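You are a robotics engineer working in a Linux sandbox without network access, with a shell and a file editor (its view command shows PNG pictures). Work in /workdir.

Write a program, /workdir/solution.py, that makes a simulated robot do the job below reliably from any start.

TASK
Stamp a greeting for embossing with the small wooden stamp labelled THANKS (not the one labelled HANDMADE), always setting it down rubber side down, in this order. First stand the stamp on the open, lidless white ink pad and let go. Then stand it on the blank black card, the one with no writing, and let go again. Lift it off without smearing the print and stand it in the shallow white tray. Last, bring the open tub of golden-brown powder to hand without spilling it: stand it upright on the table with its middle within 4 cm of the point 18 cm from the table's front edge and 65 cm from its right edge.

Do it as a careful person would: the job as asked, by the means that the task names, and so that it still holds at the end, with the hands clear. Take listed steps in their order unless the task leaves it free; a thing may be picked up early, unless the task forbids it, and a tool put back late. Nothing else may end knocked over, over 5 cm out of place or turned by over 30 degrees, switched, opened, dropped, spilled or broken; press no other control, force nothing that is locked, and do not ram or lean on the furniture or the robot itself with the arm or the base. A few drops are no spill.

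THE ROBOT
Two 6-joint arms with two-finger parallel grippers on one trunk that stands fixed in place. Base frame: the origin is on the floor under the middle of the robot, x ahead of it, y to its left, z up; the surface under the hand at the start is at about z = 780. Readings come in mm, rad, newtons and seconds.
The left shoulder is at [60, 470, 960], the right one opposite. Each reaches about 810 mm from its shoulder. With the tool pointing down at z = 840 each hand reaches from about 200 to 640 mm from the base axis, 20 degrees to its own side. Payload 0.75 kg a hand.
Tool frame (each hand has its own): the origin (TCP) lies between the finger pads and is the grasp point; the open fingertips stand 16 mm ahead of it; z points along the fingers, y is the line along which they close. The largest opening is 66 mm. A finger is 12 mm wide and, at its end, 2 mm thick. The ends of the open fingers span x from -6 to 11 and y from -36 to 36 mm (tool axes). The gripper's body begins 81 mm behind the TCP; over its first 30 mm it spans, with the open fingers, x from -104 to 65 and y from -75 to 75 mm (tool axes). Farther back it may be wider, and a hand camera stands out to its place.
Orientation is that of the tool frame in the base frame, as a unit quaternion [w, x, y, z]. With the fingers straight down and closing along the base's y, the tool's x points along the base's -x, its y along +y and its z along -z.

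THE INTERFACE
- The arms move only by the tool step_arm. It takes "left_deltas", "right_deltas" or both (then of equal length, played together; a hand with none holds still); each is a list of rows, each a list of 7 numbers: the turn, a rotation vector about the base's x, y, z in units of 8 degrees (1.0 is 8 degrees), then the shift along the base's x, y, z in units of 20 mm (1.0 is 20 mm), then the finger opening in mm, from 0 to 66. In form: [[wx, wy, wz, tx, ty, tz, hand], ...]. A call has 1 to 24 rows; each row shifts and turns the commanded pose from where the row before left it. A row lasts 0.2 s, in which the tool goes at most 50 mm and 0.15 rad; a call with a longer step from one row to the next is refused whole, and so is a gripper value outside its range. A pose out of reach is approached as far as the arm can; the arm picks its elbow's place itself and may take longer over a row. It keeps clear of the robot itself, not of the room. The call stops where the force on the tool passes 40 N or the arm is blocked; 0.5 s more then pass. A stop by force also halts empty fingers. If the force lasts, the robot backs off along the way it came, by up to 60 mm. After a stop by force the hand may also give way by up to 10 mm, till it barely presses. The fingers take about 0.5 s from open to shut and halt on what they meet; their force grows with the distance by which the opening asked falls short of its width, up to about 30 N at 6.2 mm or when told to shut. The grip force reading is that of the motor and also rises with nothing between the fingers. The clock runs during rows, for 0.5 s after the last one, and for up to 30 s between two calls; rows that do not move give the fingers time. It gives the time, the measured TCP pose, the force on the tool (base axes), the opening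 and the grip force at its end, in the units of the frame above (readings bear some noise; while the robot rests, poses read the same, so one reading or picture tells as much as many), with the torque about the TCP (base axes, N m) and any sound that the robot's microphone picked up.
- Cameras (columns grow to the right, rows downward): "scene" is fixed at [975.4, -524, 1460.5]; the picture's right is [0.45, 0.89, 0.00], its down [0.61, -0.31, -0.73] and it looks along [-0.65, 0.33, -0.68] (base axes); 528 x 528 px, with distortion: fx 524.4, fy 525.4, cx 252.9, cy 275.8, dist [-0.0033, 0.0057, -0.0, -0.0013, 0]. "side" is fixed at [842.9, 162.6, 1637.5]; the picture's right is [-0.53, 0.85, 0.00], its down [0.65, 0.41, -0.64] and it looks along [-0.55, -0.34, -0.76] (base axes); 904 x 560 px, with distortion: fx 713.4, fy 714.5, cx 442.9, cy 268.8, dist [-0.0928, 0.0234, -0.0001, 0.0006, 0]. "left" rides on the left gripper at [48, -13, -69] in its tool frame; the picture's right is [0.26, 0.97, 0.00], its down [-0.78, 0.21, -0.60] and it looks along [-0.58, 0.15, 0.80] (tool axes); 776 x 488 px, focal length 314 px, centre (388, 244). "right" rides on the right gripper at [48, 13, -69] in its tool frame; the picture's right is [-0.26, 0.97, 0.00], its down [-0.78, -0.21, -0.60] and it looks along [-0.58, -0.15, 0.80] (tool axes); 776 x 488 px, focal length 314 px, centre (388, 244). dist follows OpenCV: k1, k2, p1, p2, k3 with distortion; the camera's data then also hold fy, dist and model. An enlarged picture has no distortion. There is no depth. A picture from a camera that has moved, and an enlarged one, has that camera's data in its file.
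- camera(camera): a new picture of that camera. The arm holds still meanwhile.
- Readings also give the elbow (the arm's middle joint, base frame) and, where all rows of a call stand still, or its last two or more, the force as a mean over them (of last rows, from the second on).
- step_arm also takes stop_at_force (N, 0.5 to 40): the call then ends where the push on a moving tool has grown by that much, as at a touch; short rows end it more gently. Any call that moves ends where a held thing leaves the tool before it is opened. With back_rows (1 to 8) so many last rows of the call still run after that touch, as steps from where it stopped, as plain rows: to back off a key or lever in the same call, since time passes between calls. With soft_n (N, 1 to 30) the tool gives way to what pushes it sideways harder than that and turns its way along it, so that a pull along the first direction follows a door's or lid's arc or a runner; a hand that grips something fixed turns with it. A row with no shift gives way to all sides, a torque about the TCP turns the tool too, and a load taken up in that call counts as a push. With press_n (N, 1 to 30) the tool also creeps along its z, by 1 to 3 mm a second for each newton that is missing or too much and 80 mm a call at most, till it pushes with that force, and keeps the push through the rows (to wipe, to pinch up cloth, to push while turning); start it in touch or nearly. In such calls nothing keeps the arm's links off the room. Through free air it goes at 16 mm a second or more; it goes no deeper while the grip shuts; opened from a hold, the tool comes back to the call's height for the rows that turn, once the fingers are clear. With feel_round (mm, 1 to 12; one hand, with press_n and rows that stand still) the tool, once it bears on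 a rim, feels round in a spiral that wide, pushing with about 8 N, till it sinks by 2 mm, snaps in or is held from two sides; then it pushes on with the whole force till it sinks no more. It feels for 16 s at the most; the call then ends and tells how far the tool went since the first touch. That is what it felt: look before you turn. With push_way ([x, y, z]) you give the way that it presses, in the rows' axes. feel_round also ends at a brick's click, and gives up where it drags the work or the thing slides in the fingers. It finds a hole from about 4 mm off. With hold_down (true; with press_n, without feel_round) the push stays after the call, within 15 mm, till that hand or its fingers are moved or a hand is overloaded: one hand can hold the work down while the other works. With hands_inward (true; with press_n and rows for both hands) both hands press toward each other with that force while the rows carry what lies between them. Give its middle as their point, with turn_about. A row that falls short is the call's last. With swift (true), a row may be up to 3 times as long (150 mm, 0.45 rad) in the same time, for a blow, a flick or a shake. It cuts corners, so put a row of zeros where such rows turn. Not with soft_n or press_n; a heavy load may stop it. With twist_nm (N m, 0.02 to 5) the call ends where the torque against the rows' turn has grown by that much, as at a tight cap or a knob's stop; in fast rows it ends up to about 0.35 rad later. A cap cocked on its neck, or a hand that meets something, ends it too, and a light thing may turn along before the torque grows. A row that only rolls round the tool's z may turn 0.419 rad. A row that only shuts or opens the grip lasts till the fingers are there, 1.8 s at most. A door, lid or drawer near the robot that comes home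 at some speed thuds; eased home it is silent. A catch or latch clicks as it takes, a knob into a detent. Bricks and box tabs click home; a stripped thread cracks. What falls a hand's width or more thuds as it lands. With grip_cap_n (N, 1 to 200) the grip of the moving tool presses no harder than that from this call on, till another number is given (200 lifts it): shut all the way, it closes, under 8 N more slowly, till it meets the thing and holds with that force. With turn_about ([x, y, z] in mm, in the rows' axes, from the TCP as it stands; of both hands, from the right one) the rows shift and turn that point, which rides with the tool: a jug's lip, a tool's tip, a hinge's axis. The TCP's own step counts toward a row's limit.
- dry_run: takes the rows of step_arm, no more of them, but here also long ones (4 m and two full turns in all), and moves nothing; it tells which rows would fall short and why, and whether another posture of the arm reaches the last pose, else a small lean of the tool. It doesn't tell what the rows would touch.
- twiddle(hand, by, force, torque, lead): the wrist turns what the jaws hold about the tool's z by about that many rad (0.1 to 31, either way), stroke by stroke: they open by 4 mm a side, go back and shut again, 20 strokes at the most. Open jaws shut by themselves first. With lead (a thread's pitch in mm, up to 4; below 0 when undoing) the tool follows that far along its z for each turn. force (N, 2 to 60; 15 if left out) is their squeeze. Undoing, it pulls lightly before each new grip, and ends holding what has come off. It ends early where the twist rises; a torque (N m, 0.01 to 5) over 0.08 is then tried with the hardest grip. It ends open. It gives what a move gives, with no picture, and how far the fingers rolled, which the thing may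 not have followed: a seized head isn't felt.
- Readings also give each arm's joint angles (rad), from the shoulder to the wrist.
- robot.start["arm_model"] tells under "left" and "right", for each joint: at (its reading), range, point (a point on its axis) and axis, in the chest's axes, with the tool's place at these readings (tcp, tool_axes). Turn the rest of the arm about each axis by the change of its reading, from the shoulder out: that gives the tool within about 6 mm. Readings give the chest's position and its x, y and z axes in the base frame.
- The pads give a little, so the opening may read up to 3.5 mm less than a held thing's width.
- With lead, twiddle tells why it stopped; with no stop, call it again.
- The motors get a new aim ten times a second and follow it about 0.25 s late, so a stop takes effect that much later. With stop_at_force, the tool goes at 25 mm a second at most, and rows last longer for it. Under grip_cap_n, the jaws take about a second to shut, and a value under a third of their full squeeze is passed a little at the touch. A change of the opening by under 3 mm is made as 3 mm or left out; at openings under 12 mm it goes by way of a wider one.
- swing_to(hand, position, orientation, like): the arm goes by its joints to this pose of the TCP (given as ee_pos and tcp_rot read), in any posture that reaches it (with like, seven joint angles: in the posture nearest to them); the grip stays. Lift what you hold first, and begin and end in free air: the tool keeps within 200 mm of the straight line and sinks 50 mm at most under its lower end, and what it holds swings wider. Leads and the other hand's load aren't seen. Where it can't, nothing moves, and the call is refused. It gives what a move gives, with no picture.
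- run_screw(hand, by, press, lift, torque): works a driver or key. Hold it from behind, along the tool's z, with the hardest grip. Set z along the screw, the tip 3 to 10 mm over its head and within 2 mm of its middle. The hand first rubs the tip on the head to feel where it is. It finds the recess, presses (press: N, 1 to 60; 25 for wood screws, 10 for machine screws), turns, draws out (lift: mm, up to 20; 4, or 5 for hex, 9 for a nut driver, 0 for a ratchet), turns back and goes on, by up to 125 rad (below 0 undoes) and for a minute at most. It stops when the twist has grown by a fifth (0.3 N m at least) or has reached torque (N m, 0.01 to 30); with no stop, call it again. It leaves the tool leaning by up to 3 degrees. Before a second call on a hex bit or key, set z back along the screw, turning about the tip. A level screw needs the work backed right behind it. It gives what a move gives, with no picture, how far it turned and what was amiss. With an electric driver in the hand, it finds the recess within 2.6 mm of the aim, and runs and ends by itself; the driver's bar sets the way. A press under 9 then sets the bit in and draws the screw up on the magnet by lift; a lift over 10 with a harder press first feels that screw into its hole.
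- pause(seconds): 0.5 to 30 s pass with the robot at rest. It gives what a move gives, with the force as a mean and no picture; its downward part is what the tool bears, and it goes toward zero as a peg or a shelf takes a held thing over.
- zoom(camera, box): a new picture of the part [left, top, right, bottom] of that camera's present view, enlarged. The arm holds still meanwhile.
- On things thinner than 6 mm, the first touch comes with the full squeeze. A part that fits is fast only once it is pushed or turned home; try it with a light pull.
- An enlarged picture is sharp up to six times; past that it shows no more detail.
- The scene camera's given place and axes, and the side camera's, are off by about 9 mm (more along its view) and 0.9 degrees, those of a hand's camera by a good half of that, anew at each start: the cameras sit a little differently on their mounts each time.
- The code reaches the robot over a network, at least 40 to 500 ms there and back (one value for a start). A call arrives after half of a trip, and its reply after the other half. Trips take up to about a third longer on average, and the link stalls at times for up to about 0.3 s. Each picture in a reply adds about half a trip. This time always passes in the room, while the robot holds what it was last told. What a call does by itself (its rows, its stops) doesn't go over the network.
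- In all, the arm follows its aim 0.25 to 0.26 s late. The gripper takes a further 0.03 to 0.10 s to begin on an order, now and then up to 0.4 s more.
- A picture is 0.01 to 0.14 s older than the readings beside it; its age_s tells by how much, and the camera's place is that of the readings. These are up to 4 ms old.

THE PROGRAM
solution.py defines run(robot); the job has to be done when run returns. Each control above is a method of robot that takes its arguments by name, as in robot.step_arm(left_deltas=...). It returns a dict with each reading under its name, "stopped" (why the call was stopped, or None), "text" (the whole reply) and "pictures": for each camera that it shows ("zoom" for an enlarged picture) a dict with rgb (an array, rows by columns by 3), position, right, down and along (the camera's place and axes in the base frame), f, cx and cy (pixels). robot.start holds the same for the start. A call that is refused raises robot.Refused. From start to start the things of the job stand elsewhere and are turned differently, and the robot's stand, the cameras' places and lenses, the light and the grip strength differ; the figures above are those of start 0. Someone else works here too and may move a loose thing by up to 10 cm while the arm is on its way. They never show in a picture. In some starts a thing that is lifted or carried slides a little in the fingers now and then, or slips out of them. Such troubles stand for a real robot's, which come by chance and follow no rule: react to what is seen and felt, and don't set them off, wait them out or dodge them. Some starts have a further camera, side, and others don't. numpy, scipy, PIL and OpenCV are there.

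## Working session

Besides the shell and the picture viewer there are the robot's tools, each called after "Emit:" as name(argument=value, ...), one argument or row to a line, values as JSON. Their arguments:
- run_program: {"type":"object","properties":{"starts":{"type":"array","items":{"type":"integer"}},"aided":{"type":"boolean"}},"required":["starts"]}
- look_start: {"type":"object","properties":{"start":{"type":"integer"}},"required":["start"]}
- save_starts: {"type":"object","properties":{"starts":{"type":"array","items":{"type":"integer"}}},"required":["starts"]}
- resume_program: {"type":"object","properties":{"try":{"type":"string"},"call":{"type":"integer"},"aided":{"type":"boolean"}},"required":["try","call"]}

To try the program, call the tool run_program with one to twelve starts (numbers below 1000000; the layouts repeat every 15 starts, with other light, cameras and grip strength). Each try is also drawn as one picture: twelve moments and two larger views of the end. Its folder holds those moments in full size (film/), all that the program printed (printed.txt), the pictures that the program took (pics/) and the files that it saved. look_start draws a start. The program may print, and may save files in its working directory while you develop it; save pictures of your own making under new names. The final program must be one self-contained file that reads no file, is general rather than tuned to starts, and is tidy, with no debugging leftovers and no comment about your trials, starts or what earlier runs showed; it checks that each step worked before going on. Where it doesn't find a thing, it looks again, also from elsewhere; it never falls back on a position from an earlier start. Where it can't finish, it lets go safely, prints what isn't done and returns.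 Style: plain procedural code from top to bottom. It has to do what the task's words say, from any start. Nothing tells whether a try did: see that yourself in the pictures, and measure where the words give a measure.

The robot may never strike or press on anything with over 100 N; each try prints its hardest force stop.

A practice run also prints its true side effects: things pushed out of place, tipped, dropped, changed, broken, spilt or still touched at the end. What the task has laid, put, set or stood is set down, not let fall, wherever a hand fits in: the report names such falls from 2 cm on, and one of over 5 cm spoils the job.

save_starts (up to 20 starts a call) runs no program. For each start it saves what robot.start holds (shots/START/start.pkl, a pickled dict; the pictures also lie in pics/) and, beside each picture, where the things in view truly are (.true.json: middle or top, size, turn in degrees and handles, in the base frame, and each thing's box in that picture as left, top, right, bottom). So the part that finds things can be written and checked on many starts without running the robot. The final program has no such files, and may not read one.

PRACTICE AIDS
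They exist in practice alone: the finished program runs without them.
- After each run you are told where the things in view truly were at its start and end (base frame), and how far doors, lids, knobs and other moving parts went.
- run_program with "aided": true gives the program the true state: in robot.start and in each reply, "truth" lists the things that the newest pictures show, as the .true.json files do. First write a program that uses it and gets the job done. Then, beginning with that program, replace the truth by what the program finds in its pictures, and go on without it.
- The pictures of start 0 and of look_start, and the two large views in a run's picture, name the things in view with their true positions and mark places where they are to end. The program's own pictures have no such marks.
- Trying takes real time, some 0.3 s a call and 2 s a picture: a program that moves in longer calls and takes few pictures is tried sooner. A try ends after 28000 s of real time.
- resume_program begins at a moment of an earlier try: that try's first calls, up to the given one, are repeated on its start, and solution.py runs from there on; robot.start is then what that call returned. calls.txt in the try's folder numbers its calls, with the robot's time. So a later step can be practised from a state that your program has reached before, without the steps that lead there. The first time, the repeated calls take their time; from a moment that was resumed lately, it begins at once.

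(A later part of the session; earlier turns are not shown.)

```bash
cd /workdir && ls -la . src dev runs && cat src/a_head.py src/b_geom.py
```

```text
.:
total 72
drwxr-xr-x  8 agent agent  4096 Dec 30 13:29 .
drwxr-xr-x 22 root  root   4096 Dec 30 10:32 ..
drwxr-xr-x  2 agent agent  4096 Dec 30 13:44 dev
-rw-r--r--  1 agent agent   503 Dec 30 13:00 m2.py
-rw-r--r--  1 agent agent   679 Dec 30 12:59 mont.py
drwxr-xr-x  2 agent agent  4096 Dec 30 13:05 pics
drwxr-xr-x 16 agent agent  4096 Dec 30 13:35 runs
drwxr-xr-x 22 agent agent  4096 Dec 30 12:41 shots
-rw-r--r--  1 agent agent 24792 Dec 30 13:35 solution.py
drwxr-xr-x  2 agent agent  4096 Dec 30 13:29 src
drwxr-xr-x  3 agent agent  4096 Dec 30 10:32 start0
-rw-r--r--  1 agent agent   744 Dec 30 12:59 summ.py

dev:
total 84
drwxr-xr-x 2 agent agent 4096 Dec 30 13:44 .
drwxr-xr-x 8 agent agent 4096 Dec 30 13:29 ..
-rw-r--r-- 1 agent agent 3046 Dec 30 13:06 ba0.py
-rw-r--r-- 1 agent agent 5319 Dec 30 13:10 ba1.py
-rw-r--r-- 1 agent agent 1754 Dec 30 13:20 base.py
-rw-r--r-- 1 agent agent 1652 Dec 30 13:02 e1.py
-rw-r--r-- 1 agent agent 1288 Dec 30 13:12 e2.py
-rw-r--r-- 1 agent agent 1769 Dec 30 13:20 e3.py
-rw-r--r-- 1 agent agent 3926 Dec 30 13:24 fing.py
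-rw-r--r-- 1 agent agent 2548 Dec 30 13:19 fitm.py
-rw-r--r-- 1 agent agent 1047 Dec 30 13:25 lag.py
-rw-r--r-- 1 agent agent 1605 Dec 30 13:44 lib.py
-rw-r--r-- 1 agent agent 1330 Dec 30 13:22 meas.py
-rw-r--r-- 1 agent agent  761 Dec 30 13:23 meas2.py
-rw-r--r-- 1 agent agent  679 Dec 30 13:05 mont.py
-rw-r--r-- 1 agent agent  515 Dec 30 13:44 q1.py
-rw-r--r-- 1 agent agent  453 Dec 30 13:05 showlog.py
-rw-r--r-- 1 agent agent  762 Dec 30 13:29 t1.py
-rw-r--r-- 1 agent agent  862 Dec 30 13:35 t2.py
-rw-r--r-- 1 agent agent 1472 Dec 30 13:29 wrap.py

runs:
total 64
drwxr-xr-x 16 agent agent 4096 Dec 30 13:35 .
drwxr-xr-x  8 agent agent 4096 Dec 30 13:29 ..
drwxr-xr-x  4 agent agent 4096 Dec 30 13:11 002_start0
drwxr-xr-x  4 agent agent 4096 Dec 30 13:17 003_start1
drwxr-xr-x  4 agent agent 4096 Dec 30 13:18 003_start2
drwxr-xr-x  4 agent agent 4096 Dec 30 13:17 003_start3
drwxr-xr-x  4 agent agent 4096 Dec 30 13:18 003_start8
drwxr-xr-x  4 agent agent 4096 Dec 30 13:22 004_start0
drwxr-xr-x  4 agent agent 4096 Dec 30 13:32 005_start4
drwxr-xr-x  4 agent agent 4096 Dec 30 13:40 006_start1
drwxr-xr-x  4 agent agent 4096 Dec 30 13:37 006_start10
drwxr-xr-x  4 agent agent 4096 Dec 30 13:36 006_start14
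drwxr-xr-x  4 agent agent 4096 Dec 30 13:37 006_start20
drwxr-xr-x  4 agent agent 4096 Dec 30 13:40 006_start21
drwxr-xr-x  4 agent agent 4096 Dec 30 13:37 006_start22
drwxr-xr-x  4 agent agent 4096 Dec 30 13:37 006_start9

src:
total 36
drwxr-xr-x 2 agent agent  4096 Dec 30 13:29 .
drwxr-xr-x 8 agent agent  4096 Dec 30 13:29 ..
-rw-r--r-- 1 agent agent  2326 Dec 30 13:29 a_head.py
-rw-r--r-- 1 agent agent  9499 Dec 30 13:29 b_geom.py
-rw-r--r-- 1 agent agent 10633 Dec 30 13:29 c_cam.py
"""Ink the THANKS stamp, print the black card, lay the stamp in the tray, fetch the powder.

The hand cameras first survey the table. Those pictures also calibrate the arms:
the fingertips fix each camera on its hand, and the wood grain, matched from
picture to picture, gives the offsets of the joints. Every grasp and every
setting down is then aimed from close by and checked afterwards.

Lengths are in mm and angles in rad. A pose is a pair (position, rotation matrix).
"""
from types import SimpleNamespace

import cv2
import numpy as np
from scipy.ndimage import map_coordinates
from scipy.optimize import least_squares, minimize

DEG = np.pi / 180
UP = np.array([0.0, 0.0, 1.0])
TABLE_Z = 780.0
GOAL_FROM_FRONT, GOAL_FROM_RIGHT, GOAL_RADIUS = 180.0, 650.0, 40.0

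# The gripper: full opening, and the middle of the fingers' end edge in tool axes.
WIDE_OPEN = 66.0
TIP = np.array([3.7, 0.0, 14.9])
# Outline edges of a finger (end, back, front); y counts outward from half the opening.
FINGER_EDGES = np.array([[[7.12, -0.24, 14.9], [0.36, -0.24, 14.9]],
                         [[-1.83, -0.06, 12.9], [-9.78, 2.05, -10.1]],
                         [[9.03, 2.62, 12.9], [13.13, 11.11, -7.1]]])
FINGER_HULL = np.array([[10, -1.5, 16.5], [-3, -1.5, 16.5], [10, 3, 16.5], [-3, 3, 16.5],
                        [19, 1, -22], [-17, 1, -22], [19, 22, -22], [-17, 22, -22],
                        [31, 1, -50], [-28, 3, -50], [31, 45, -50], [-28, 45, -50]], float)

# The arms: dead travel of each joint's friction, and how far the wrist may be sent.
JOINT_PLAY = np.array([7.0, 26.0, 13.0, 8.0, 8.0, 6.0]) / 1000
MAX_REACH = 582.0
PARK = {"left": (330.0, 420.0, 1020.0), "right": (330.0, -480.0, 1020.0)}
# Viewpoints of the survey: x, y, z, heading and outward tilt (degrees).
SURVEY = {"right": [(380, -420, 1040, 0, -20), (390, -620, 1030, -45, -10), (350, -790, 1000, -85, -8),
                    (400, -600, 910, -70, 0), (400, -430, 890, 30, 10), (520, -380, 1020, 10, 0),
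                    (420, -230, 1030, 10, -15), (400, -130, 1000, 70, 0), (380, -100, 900, 50, 20),
                    (400, -230, 890, -20, 0)],
          "left": [(420, 350, 1040, 0, -15), (400, 180, 1010, -20, -15), (400, 100, 1000, -80, 0),
                   (390, -30, 910, -55, 25), (340, 40, 900, -20, 5), (420, 200, 900, -60, 0)]}


# ---------------------------------------------------------------- geometry

def turn(vector):
    return cv2.Rodrigues(np.asarray(vector, float))[0]


def turn_vector(rotation):
    angle = np.arccos(np.clip((np.trace(rotation) - 1) / 2, -1, 1))
    skew = (rotation - rotation.T)[[2, 0, 1], [1, 2, 0]] / 2
    return skew / max(np.sinc(angle / np.pi), 1e-9)


def about_z(angle):
    c, s = np.cos(angle), np.sin(angle)
    return np.array([[c, -s, 0], [s, c, 0], [0, 0, 1.0]])


def about_y(angle):
    c, s = np.cos(angle), np.sin(angle)
    return np.array([[c, 0, s], [0, 1.0, 0], [-s, 0, c]])


def wrap(angle, period=2 * np.pi):
    return (angle + period / 2) % period - period / 2


def compose(a, b):
    return a[0] + a[1] @ b[0], a[1] @ b[1]


def inverse(pose):
    return -pose[1].T @ pose[0], pose[1].T


def raised(pose, height):
    return pose[0] + height * UP, pose[1]


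def hand_rotation(heading, tilt=0.0):
    """Fingers down, closing across the heading, their tips swung out along it by tilt."""
    return about_z(heading) @ about_y(np.pi - tilt)


def heading_of(rotation):
    return np.arctan2(-rotation[0, 1], rotation[1, 1])


def lean_of(rotation):
    return np.arccos(np.clip(rotation[2, 2], -1, 1))


def box_points(size, z_range):
    return np.array([[x * size[0] / 2, y * size[1] / 2, z] for x in (-1, 1) for y in (-1, 1) for z in z_range])


def outline_distance(x, y, size, corner=0.0):
    """Signed distance from a rounded rectangle about the origin; below zero inside."""
    dx, dy = np.abs(x) - size[0] / 2 + corner, np.abs(y) - size[1] / 2 + corner
    return np.hypot(np.maximum(dx, 0), np.maximum(dy, 0)) + np.minimum(np.maximum(dx, dy), 0) - corner


def ramp(value, zero_at, one_at):
    return np.clip((value - zero_at) / (one_at - zero_at), 0, 1)


# ---------------------------------------------------------------- the arms

def forward(arm, q):
    upper = about_z(q[0]) @ about_y(q[1])
    fore = upper @ about_y(q[2])
    tool = fore @ about_z(q[3]) @ about_y(q[4]) @ about_z(q[5])
    return arm.shoulder + np.c_[upper[:, 2], fore[:, 2], tool[:, 2]] @ arm.links, tool


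def joints(arm, pose):
    """Waist, shoulder, elbow and the three wrist angles for a pose, with the elbow up."""
    upper, fore, hand = arm.links
    wrist = pose[0] - hand * pose[1][:, 2] - arm.shoulder
    bend = np.arccos(np.clip((wrist @ wrist - upper ** 2 - fore ** 2) / (2 * upper * fore), -1, 1))
    waist = np.arctan2(wrist[1], wrist[0])
    lean = np.arctan2(np.hypot(*wrist[:2]), wrist[2]) - np.arctan2(fore * np.sin(bend), upper + fore * np.cos(bend))
    rest = (about_z(waist) @ about_y(lean + bend)).T @ pose[1]
    return np.array([waist, lean, bend, np.arctan2(rest[1, 2], rest[0, 2]), lean_of(rest),
                     np.arctan2(rest[2, 1], -rest[2, 0])])


def true_pose(arm, q):
    position, rotation = forward(arm, q + arm.offsets[:6])
    return position + arm.offsets[6:], rotation


def joints_for(arm, pose):
    return joints(arm, (pose[0] - arm.offsets[6:], pose[1])) - arm.offsets[:6]


def read_pose(reply, side):
    w, *axis = reply[side + "_tcp_rot"]
    length = np.linalg.norm(axis)
    return np.array(reply[side + "_ee_pos"], float), turn(np.array(axis) / length * 2 * np.arctan2(length, w))


def camera_pose(picture):
    u, _, v = np.linalg.svd(np.c_[picture["right"], picture["down"], picture["along"]])
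    return np.array(picture["position"], float), u @ v


def new_arm(robot, side):
    start, model = robot.start, robot.start["arm_model"][side]
    chain = np.array([model["point"][1], model["point"][3], model["point"][5], model["tcp"]])
    pose = read_pose(start, side)
    mount = compose(inverse(pose), camera_pose(start["pictures"][side]))
    arm = SimpleNamespace(robot=robot, side=side, shoulder=chain[0] + start["chest position"],
                          links=np.linalg.norm(np.diff(chain, axis=0), axis=1), offsets=np.zeros(9),
                          given_mount=mount, mount=mount, wood=None, load=None, grip=WIDE_OPEN,
                          width=start[side + "_gripper_width"], lag=np.array([-JOINT_PLAY, JOINT_PLAY]) / 2)
    arm.q = joints(arm, pose)
    arm.aim = arm.q.copy()
    return arm


def hand_pose(arm):
    return true_pose(arm, arm.q)


def strain(arm, pose):
    """How awkward a pose is for the arm; infinite where it should not be sent."""
    wrist = pose[0] - arm.links[2] * pose[1][:, 2] - arm.shoulder - arm.offsets[6:]
    reach = np.linalg.norm(wrist)
    q = np.abs(joints_for(arm, pose))
    heading = abs(heading_of(pose[1]))
    if not 230 < reach < MAX_REACH or q[3] > 1.5 or not 0.3 < q[4] < 2.05 or q[5] > 2.7 or heading > 125 * DEG:
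        return np.inf
    return 3 * ramp(reach, 545, MAX_REACH) ** 2 + 2 * ramp(q[4], 0.6, 0.3) + 2 * ramp(heading, 80 * DEG, 125 * DEG)


def send(arm, aims):
    """Play the joint aims as one row each. False if the robot stopped on the way."""
    rows, last = [], forward(arm, arm.aim)
    for aim in aims:
        pose = forward(arm, aim)
        shift, spin = pose[0] - last[0], turn_vector(pose[1] @ last[1].T)
        parts = int(max(np.linalg.norm(shift) / 48, np.linalg.norm(spin) / 0.145)) + 1
        rows += [[*(spin / parts / (8 * DEG)).tolist(), *(shift / parts / 20).tolist(), float(arm.grip)]] * parts
        last = pose
    for first in range(0, len(rows), 24):
        reply = arm.robot.step_arm(**{arm.side + "_deltas": rows[first:first + 24]})
        arm.q = joints(arm, read_pose(reply, arm.side))
        arm.width = reply[arm.side + "_gripper_width"]
        if reply["stopped"]:
            arm.aim = arm.q - arm.lag.mean(axis=0)
            return False
    arm.aim = aims[-1]
    return True


def follow(arm, path, learn=True):
    """Lead the joints along a path, each aimed ahead by the lag that its friction causes."""
    aims, aim, anchor, way = [], arm.aim, arm.q, np.zeros(6)
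    for q in path:
        moving = np.abs(q - anchor) > 0.0006
        way = np.where(moving, np.sign(q - anchor), way)
        anchor = np.where(moving, q, anchor)
        aim = np.where(way == 0, aim, q - np.where(way > 0, *arm.lag))
        aims.append(aim)
    far = np.abs(path[-1] - arm.q) > 0.05
    if not send(arm, aims + [aim]):
        return False
    if learn:
        miss = np.clip(arm.q - path[-1], -0.015, 0.015)
        for row, sign in enumerate((1, -1)):
            arm.lag[row] += miss * np.where(way == sign, 0.9, 0.7 * far * (way != 0))
        play = np.clip(arm.lag[1] - arm.lag[0], 0.2 * JOINT_PLAY, 2 * JOINT_PLAY)
        arm.lag = np.where(way < 0, [arm.lag[1] - play, arm.lag[1]], [arm.lag[0], arm.lag[0] + play])
    return True


def between(arm, start, end, share):
    """A pose on the way: the wrist goes straight as seen from above and the hand turns past 'ahead'."""
    swing = heading_of(end[1]) - heading_of(start[1])
    rest = turn_vector(about_z(-swing) @ end[1] @ start[1].T)
    rotation = about_z(share * swing) @ turn(share * rest) @ start[1]
    bulge = arm.links[2] * (rotation[:, 2] - (1 - share) * start[1][:, 2] - share * end[1][:, 2])
    return (1 - share) * start[0] + share * end[0] + bulge * [1, 1, 0], rotation


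def gap(start, end):
    """Distance and angle between two poses."""
    swing = heading_of(end[1]) - heading_of(start[1])
    rest = turn_vector(about_z(-swing) @ end[1] @ start[1].T)
    return np.linalg.norm(end[0] - start[0]), np.hypot(swing, np.linalg.norm(rest))


def glide(arm, pose, pace=30.0):
    """One move to a pose, at pace mm a row. False if the robot stopped."""
    start = hand_pose(arm)
    distance, angle = gap(start, pose)
    count = int(max(distance, angle * 270) / pace) + 1
    return follow(arm, [joints_for(arm, between(arm, start, pose, (k + 1) / count)) for k in range(count)])


def settle(arm, pose, within=1.0, pace=10.0, tries=6):
    """Go to a pose and correct until the hand is there. False if it stays clearly off."""
    for attempt in range(tries):
        distance, angle = gap(hand_pose(arm), pose)
        if distance < within and angle < within * 0.6 * DEG:
            return True
        if (attempt > 2 and distance > within + 8) or not glide(arm, pose, pace):
            return False
    return gap(hand_pose(arm), pose)[0] < within + 2


def nod(arm, height):
    """Raise or lower the hand by the shoulder alone, so that nothing is dragged; gives the height made."""
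    start = hand_pose(arm)[0]
    angle = -height / np.hypot(*(start - arm.shoulder)[:2])
    count = int(abs(height) / 4) + 1
    follow(arm, [arm.q + [0, angle * (k + 1) / count, 0, 0, 0, 0] for k in range(count)], learn=False)
    return hand_pose(arm)[0][2] - start[2]


def set_grip(arm, opening, rows=3):
    arm.grip = opening
    send(arm, [arm.aim] * rows)


def travel(arm, pose, over=TABLE_Z + 100):
    """Take the empty hand to a pose, no lower than 'over' while it goes sideways."""
    for _ in range(3):
        here = hand_pose(arm)
        distance, angle = gap((here[0] * [1, 1, 0], here[1]), (pose[0] * [1, 1, 0], pose[1]))
        stops = [pose]
        if distance > 25 or angle > 15 * DEG:
            stops = ([raised(here, over - here[0][2])] * int(here[0][2] < over - 10)
                     + [raised(pose, over - pose[0][2])] * int(pose[0][2] < over - 10) + stops)
        if all(glide(arm, stop) for stop in stops):
            return True
    return False


def park(arm):
    pose = np.array(PARK[arm.side]), hand_rotation(0)
    if gap(hand_pose(arm), pose)[0] > 40:
        travel(arm, pose)
```

```bash
cd /workdir && cat src/c_cam.py dev/wrap.py dev/lib.py dev/mont.py
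```

```text
# ---------------------------------------------------------------- pictures and calibration

def snap(arm, box=None):
    """A view from the hand's camera, enlarged if a box is given."""
    if box is None:
        picture = arm.robot.camera(camera=arm.side)["pictures"][arm.side]
    else:
        picture = arm.robot.zoom(camera=arm.side, box=box)["pictures"]["zoom"]
    lens = np.array([[picture["f"], 0, picture["cx"] - 0.5], [0, picture["f"], picture["cy"] - 0.5], [0, 0, 1]])
    arm.q = joints(arm, compose(camera_pose(picture), inverse(arm.given_mount)))
    return SimpleNamespace(arm=arm, rgb=np.asarray(picture["rgb"], np.uint8), lens=lens, q=arm.q,
                           width=arm.width, load=arm.load)


def eye(view):
    return compose(true_pose(view.arm, view.q), view.arm.mount)


def project(lens, camera, points):
    local = (points - camera[0]) @ camera[1]
    return (local / np.maximum(local[..., 2:], 1.0)) @ lens[:2].T


def onto_level(lens, camera, pixels, z):
    rays = np.c_[pixels, np.ones(len(pixels))] @ np.linalg.inv(lens).T @ camera[1].T
    return camera[0] + rays * ((z - camera[0][2]) / np.minimum(rays[:, 2:], -1e-3))


def zoom_on(arm, point, radius):
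    """An enlarged view that reaches so far about a point."""
    picture = arm.robot.start["pictures"][arm.side]
    rows, columns = picture["rgb"].shape[:2]
    camera = compose(hand_pose(arm), arm.mount)
    x, y, depth = (point - camera[0]) @ camera[1]
    scale = picture["f"] / max(depth, 1.0)
    half = np.array([columns / rows, 1]) * np.clip(radius * scale, rows / 10, rows / 2 - 1)
    middle = np.clip([picture["cx"] + x * scale, picture["cy"] + y * scale], half, [columns, rows] - half)
    return snap(arm, [int(v) for v in (*(middle - half), *(middle + half))])


def free_part(view):
    """1 where a picture shows the room, 0 where the fingers or their load are in the way."""
    free = np.ones(view.rgb.shape[:2], np.float32)
    hulls = [(FINGER_HULL + [0, view.width / 2, 0]) * [1, sign, 1] for sign in (-1, 1)]
    for hull in hulls + ([] if view.load is None else [view.load]):
        corners = project(view.lens, view.arm.mount, hull).clip(-20000, 20000)
        cv2.fillConvexPoly(free, cv2.convexHull(corners.round().astype(np.int32)), 0)
    return free


def flatten(view, image, corner, step, shape, slant=3.0):
    """An image of the view laid flat at the corner's height (columns along x, rows along y), and where it holds."""
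    position, rotation = eye(view)
    warp = view.lens @ rotation.T @ np.c_[[step, 0, 0], [0, step, 0], corner - position]
    flags = cv2.INTER_LINEAR | cv2.WARP_INVERSE_MAP
    flat = cv2.warpPerspective(image, warp, shape[::-1], flags=flags)
    seen = cv2.warpPerspective(free_part(view), warp, shape[::-1], flags=flags) > 0.99
    rows, columns = np.ogrid[:shape[0], :shape[1]]
    away = np.hypot(corner[0] + columns * step - position[0], corner[1] + rows * step - position[1])
    ahead = warp[2, 0] * columns + warp[2, 1] * rows + warp[2, 2] > 0
    return flat, seen & ahead & (away < slant * (position[2] - corner[2]))


def wood_colour(views):
    """The colour that most of the table shows in these views."""
    samples = []
    for view in views:
        flat, seen = flatten(view, view.rgb, np.array([300.0, -900.0, TABLE_Z]), 6.0, (240, 34), slant=1.5)
        samples.append(flat[seen].astype(float))
    samples = np.concatenate(samples)
    samples = samples[samples[:, 0] > 1.1 * samples[:, 2] + 3]
    return np.median(samples[samples[:, 0] > 0.6 * np.percentile(samples[:, 0], 80)], axis=0)


def tones(view):
    """Lightness, warmth and redness of each pixel as against the table's wood, on a log scale."""
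    tone = np.log((cv2.GaussianBlur(view.rgb.astype(np.float32), (0, 0), 1.0) + 8) / (view.arm.wood + 8))
    tone = tone.astype(np.float32)
    return tone[..., 1], tone[..., 0] - tone[..., 2], tone[..., 0] - tone[..., 1]


def calibrate_mount(arm, views):
    """Fix the camera on its hand from the outline of the fingers. False if they are not made out."""
    backdrop = np.sort([view.rgb[..., 0] for view in views], axis=0)[-2].astype(float)
    lens = views[0].lens
    edges = np.array([(FINGER_EDGES + [0, views[0].width / 2, 0]) * [1, sign, 1] for sign in (-1, 1)])

    def mount(x):
        return arm.given_mount[0] + x[:3], turn(x[3:]) @ arm.given_mount[1]

    def outline(x):
        ends = project(lens, mount(x), edges)
        normals = (ends[:, :, 1] - ends[:, :, 0])[..., ::-1] * [1, -1]
        outward = np.sum(normals * (ends.mean(axis=2) - ends.mean(axis=(1, 2))[:, None]), axis=2, keepdims=True)
        normals *= np.sign(outward) / np.linalg.norm(normals, axis=2, keepdims=True)
        shares = np.linspace(0, 1, 12)[:, None]
        points = ends[:, :, :1] * (1 - shares) + ends[:, :, 1:] * shares
        return points.reshape(-1, 2), np.repeat(normals.reshape(-1, 2), 12, axis=0)

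    def misfit(x, found, good):
        points, normals = outline(x)
        return np.r_[np.sum((found - points) * normals, axis=1)[good], x[:3] / 50, x[3:] / (1.0 * DEG)]

    x = np.zeros(6)
    for span in (55, 35, 20, 10, 5, 4):
        points, normals = outline(x)
        steps = np.arange(span, -span, -0.25)
        line = points[:, None] + steps[:, None] * normals[:, None]
        values = map_coordinates(backdrop, [line[..., 1], line[..., 0]], order=1, mode="nearest")
        light, dark = np.median(values[:, :6], axis=1), np.percentile(values, 15, axis=1)
        first = np.argmax(values < (light + dark)[:, None] / 2, axis=1)
        good = (first > 0) & (light > 1.6 * dark + 10)
        before, after = np.take_along_axis(values, np.c_[first - 1, first], axis=1).T
        depth = steps[first] + 0.25 * ((light + dark) / 2 - after) / np.maximum(before - after, 1e-3)
        found = points + depth[:, None] * normals
        x = least_squares(misfit, x, args=(found, good), loss="soft_l1", f_scale=span / 8, x_scale="jac").x
    if np.sum(np.abs(misfit(x, found, good)[:-6]) < 1.0) < 50:
        return False
    arm.mount = mount(x)
    return True


def grain_features(view):
    """Distinct spots of the table's wood: their pixels, rough places and descriptors."""
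    position = eye(view)[0]
    step = np.clip((position[2] - TABLE_Z) / 300, 0.8, 1.1)
    corner, shape = np.array([170.0, position[1] - 380, TABLE_Z]), (int(760 / step), int(480 / step))
    light, warm, _ = tones(view)
    flat, seen = flatten(view, np.dstack([light, warm]), corner, step, shape, slant=1.7)
    light, warm = flat[..., 0], flat[..., 1]
    weight = (seen & (light > -0.6) & (np.abs(cv2.GaussianBlur(warm, (0, 0), 3)) < 0.13)).astype(np.float32)
    mean = cv2.GaussianBlur(light * weight, (0, 0), 7) / (cv2.GaussianBlur(weight, (0, 0), 7) + 1e-6)
    grain = (light - mean) * weight
    grain /= np.sqrt(cv2.GaussianBlur(grain ** 2, (0, 0), 10) + 0.008 ** 2)
    grey = np.clip(128 + 45 * grain, 0, 255).astype(np.uint8)
    sift = cv2.SIFT_create(nfeatures=2500, contrastThreshold=0.01, edgeThreshold=20)
    spots = sift.detect(grey, cv2.erode(weight, np.ones((9, 9))).astype(np.uint8))
    spots = [cv2.KeyPoint(*spot.pt, spot.size, 0, 0, spot.octave) for spot in {s.pt: s for s in spots}.values()]
    if len(spots) < 30:
        return None
    spots, descriptors = sift.compute(grey, spots)
    places = corner + np.c_[[spot.pt for spot in spots], np.zeros(len(spots))] * step
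    return project(view.lens, eye(view), places), places[:, :2].astype(np.float32), descriptors


def match_grain(a, b, radius):
    """The pixels of spots that two views share, or None."""
    unlike = (a[2] ** 2).sum(axis=1)[:, None] + (b[2] ** 2).sum(axis=1) - 2 * a[2] @ b[2].T
    apart = np.maximum(np.abs(a[1][:, :1] - b[1][:, 0]), np.abs(a[1][:, 1:] - b[1][:, 1]))
    unlike[apart > radius] = np.inf
    best, second = np.partition(unlike, 1, axis=1)[:, :2].T
    mine = np.flatnonzero((best < 0.6 * second) & np.isfinite(second))
    theirs = unlike[mine].argmin(axis=1)
    if len(mine) < 12:
        return None
    agree = cv2.findHomography(a[1][mine], b[1][theirs], cv2.RANSAC, 2.0)[1]
    if agree is None or agree.sum() < 12:
        return None
    keep = np.flatnonzero(agree)
    keep = keep[::len(keep) // 60 + 1]
    return a[0][mine[keep]], b[0][theirs[keep]]


def calibrate_joints(arms, views, radius):
    """Fit the joints' offsets so that all views agree on the table top; gives the mismatch that is left."""
    features = [grain_features(view) for view in views]
    pairs = []
    for i, a in enumerate(features):
        for j, b in enumerate(features[:i]):
            if a and b and np.linalg.norm(a[1].mean(axis=0) - b[1].mean(axis=0)) < 380:
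                shared = match_grain(a, b, radius)
                pairs += [(i, j, *shared)] if shared else []
    if any(sum(views[i].arm is arm for i, *_ in pairs) < 3 for arm in arms):
        return np.inf
    spread = np.tile([0.7 * DEG, 0.7 * DEG, 0.7 * DEG, 3 * DEG, 3 * DEG, 3 * DEG, 4, 4, 4], len(arms))

    def mismatch(x):
        for arm, offsets in zip(arms, (x * spread).reshape(len(arms), -1)):
            arm.offsets = offsets
        cameras = [eye(view) for view in views]
        return np.concatenate([(onto_level(views[i].lens, cameras[i], mine, TABLE_Z)
                                - onto_level(views[j].lens, cameras[j], theirs, TABLE_Z))[:, :2].ravel()
                               for i, j, mine, theirs in pairs])

    x = np.concatenate([arm.offsets for arm in arms]) / spread
    for scale in (8.0, 2.0, 0.7):
        x = least_squares(lambda x: np.r_[mismatch(x), np.repeat(x / 4, 30)], x, loss="cauchy", f_scale=scale,
                          max_nfev=12).x
    return np.median(np.abs(mismatch(x)))


def survey(arms):
    """Look over the table with both hands and calibrate them; gives the views, or None."""
    views = []
    for attempt in range(2):
        for arm in arms:
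            for other in arms:
                if other is not arm:
                    park(other)
            for x, y, z, heading, tilt in SURVEY[arm.side]:
                place = np.array([x - 20 * attempt, y + 25 * attempt, z - 10 * attempt], float)
                travel(arm, (place, hand_rotation((heading + 10 * attempt) * DEG, tilt * DEG)))
                views.append(snap(arm))
        fixed = []
        for arm in arms:
            own = [view for view in views if view.arm is arm]
            fixed.append(calibrate_mount(arm, own))
            arm.wood = wood_colour(own)
        calibrate_joints(arms, views, 70)
        if all(fixed) and calibrate_joints(arms, views, 15) < 1.5:
            return views
    return None


# ---- development wrapper
import pickle as _pk, time as _tm, sys as _sys, traceback as _tb
_LOG=[]; _DBG=open('dbg.txt','w')
def dbg(*a):
    np.set_printoptions(suppress=True,precision=2,linewidth=200)
    print('[%d t=%.0f]'%(len(_LOG),_T[0]),*[round(float(x),3) if isinstance(x,(float,np.floating)) else x for x in a],file=_DBG,flush=True)
_T=[0.]; _TRUTH={}
class _Proxy:
    def __init__(s,r): s._r=r; s.start=r.start; s.Refused=r.Refused
    def __getattr__(s,n):
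        f=getattr(s._r,n)
        def g(**k):
            r=f(**k); _T[0]=r.get('time',_T[0])
            for t in r.get('truth') or []: _TRUTH[t['name']]=t
            q={a:b for a,b in r.items() if a not in('pictures',)}
            q['pictures']={c:{a:b for a,b in p.items() if a!='rgb'} for c,p in (r.get('pictures') or {}).items()}
            _LOG.append((n,k,q))
            if r.get('stopped'): dbg('STOPPED',r['stopped'])
            if 'sound' in r.get('text','') or 'hear' in r.get('text',''): dbg('SOUND',[l for l in r['text'].split('\n') if 'sound' in l or 'hear' in l])
            return r
        return g
_run=run
def run(robot):
    t0=_tm.time()
    for t in robot.start.get('truth') or []: _TRUTH[t['name']]=t
    try: _run(_Proxy(robot))
    finally:
        st=dict(robot.start); st['pictures']={c:{a:b for a,b in p.items() if a!='rgb'} for c,p in st['pictures'].items()}
        _pk.dump((st,_LOG),open('rec.pkl','wb')); dbg('real time',_tm.time()-t0,'cpu',_tm.process_time())
import pickle,glob,cv2,numpy as np,types,sys,os
np.set_printoptions(suppress=True,precision=2,linewidth=200)
def load_src(files=None):
    m=types.ModuleType('sol'); src=''.join(open(f).read() for f in (files or sorted(glob.glob('/workdir/src/*.py'))))
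    open('/tmp/sol_cat.py','w').write(src)
    exec(compile(src,'/tmp/sol_cat.py','exec'),m.__dict__); return m
def load_rec(run,pics=True):
    st,log=pickle.load(open(run+'/rec.pkl','rb'))
    if pics:
        rd=lambda f:cv2.imread(f)[:,:,::-1].copy()
        for c,p in st['pictures'].items(): p['rgb']=rd(f'{run}/pics/000_{c}.png')
        fs=[f for f in sorted(glob.glob(run+'/pics/*.png'),key=lambda f:int(os.path.basename(f).split('_')[0])) if not os.path.basename(f).startswith('000_')]
        k=0
        for n,kw,r in log:
            for c,p in r['pictures'].items(): p['rgb']=rd(fs[k]); p['file']=fs[k]; k+=1
    return st,log
class Done(Exception): pass
class Replay:
    Refused=RuntimeError
    def __init__(s,run): s.start,s.log=load_rec(run); s.i=0
    def __getattr__(s,n):
        def g(**k):
            if n=='step_arm' and s.i<len(s.log) and s.log[s.i][0]!=n: return s.last
            while s.i<len(s.log) and s.log[s.i][0]=='step_arm' and n!='step_arm': s.last=s.log[s.i][2]; s.i+=1
            if s.i>=len(s.log) or s.log[s.i][0]!=n: raise Done(s.i)
            s.i+=1
            if n=='step_arm': s.last=s.log[s.i-1][2]
            return s.log[s.i-1][2]
        return g
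def truth(st,log,upto=None):
    T={}
    for r in [st]+[l[2] for l in log[:upto]]:
        for t in r.get('truth') or []: T[t['name']]=t
    return T
import pickle,cv2,numpy as np,sys
def mont(ims,cols):
    h=max(i.shape[0] for i in ims);w=max(i.shape[1] for i in ims)
    rows=(len(ims)+cols-1)//cols
    M=np.zeros((rows*h,cols*w,3),np.uint8)
    for k,i in enumerate(ims):
        M[k//cols*h:k//cols*h+i.shape[0],k%cols*w:k%cols*w+i.shape[1]]=i
    return M
if __name__=='__main__':
    for cam,cols in (('scene',4),):
        ims=[]
        for s in range(16):
            d=pickle.load(open(f'shots/{s}/start.pkl','rb'))
            im=d['pictures'][cam]['rgb'][:,:,::-1].copy()
            cv2.putText(im,str(s),(5,25),0,1,(0,255,255),2)
            ims.append(im)
        cv2.imwrite(f'pics/m_{cam}.png',mont(ims,cols))
```

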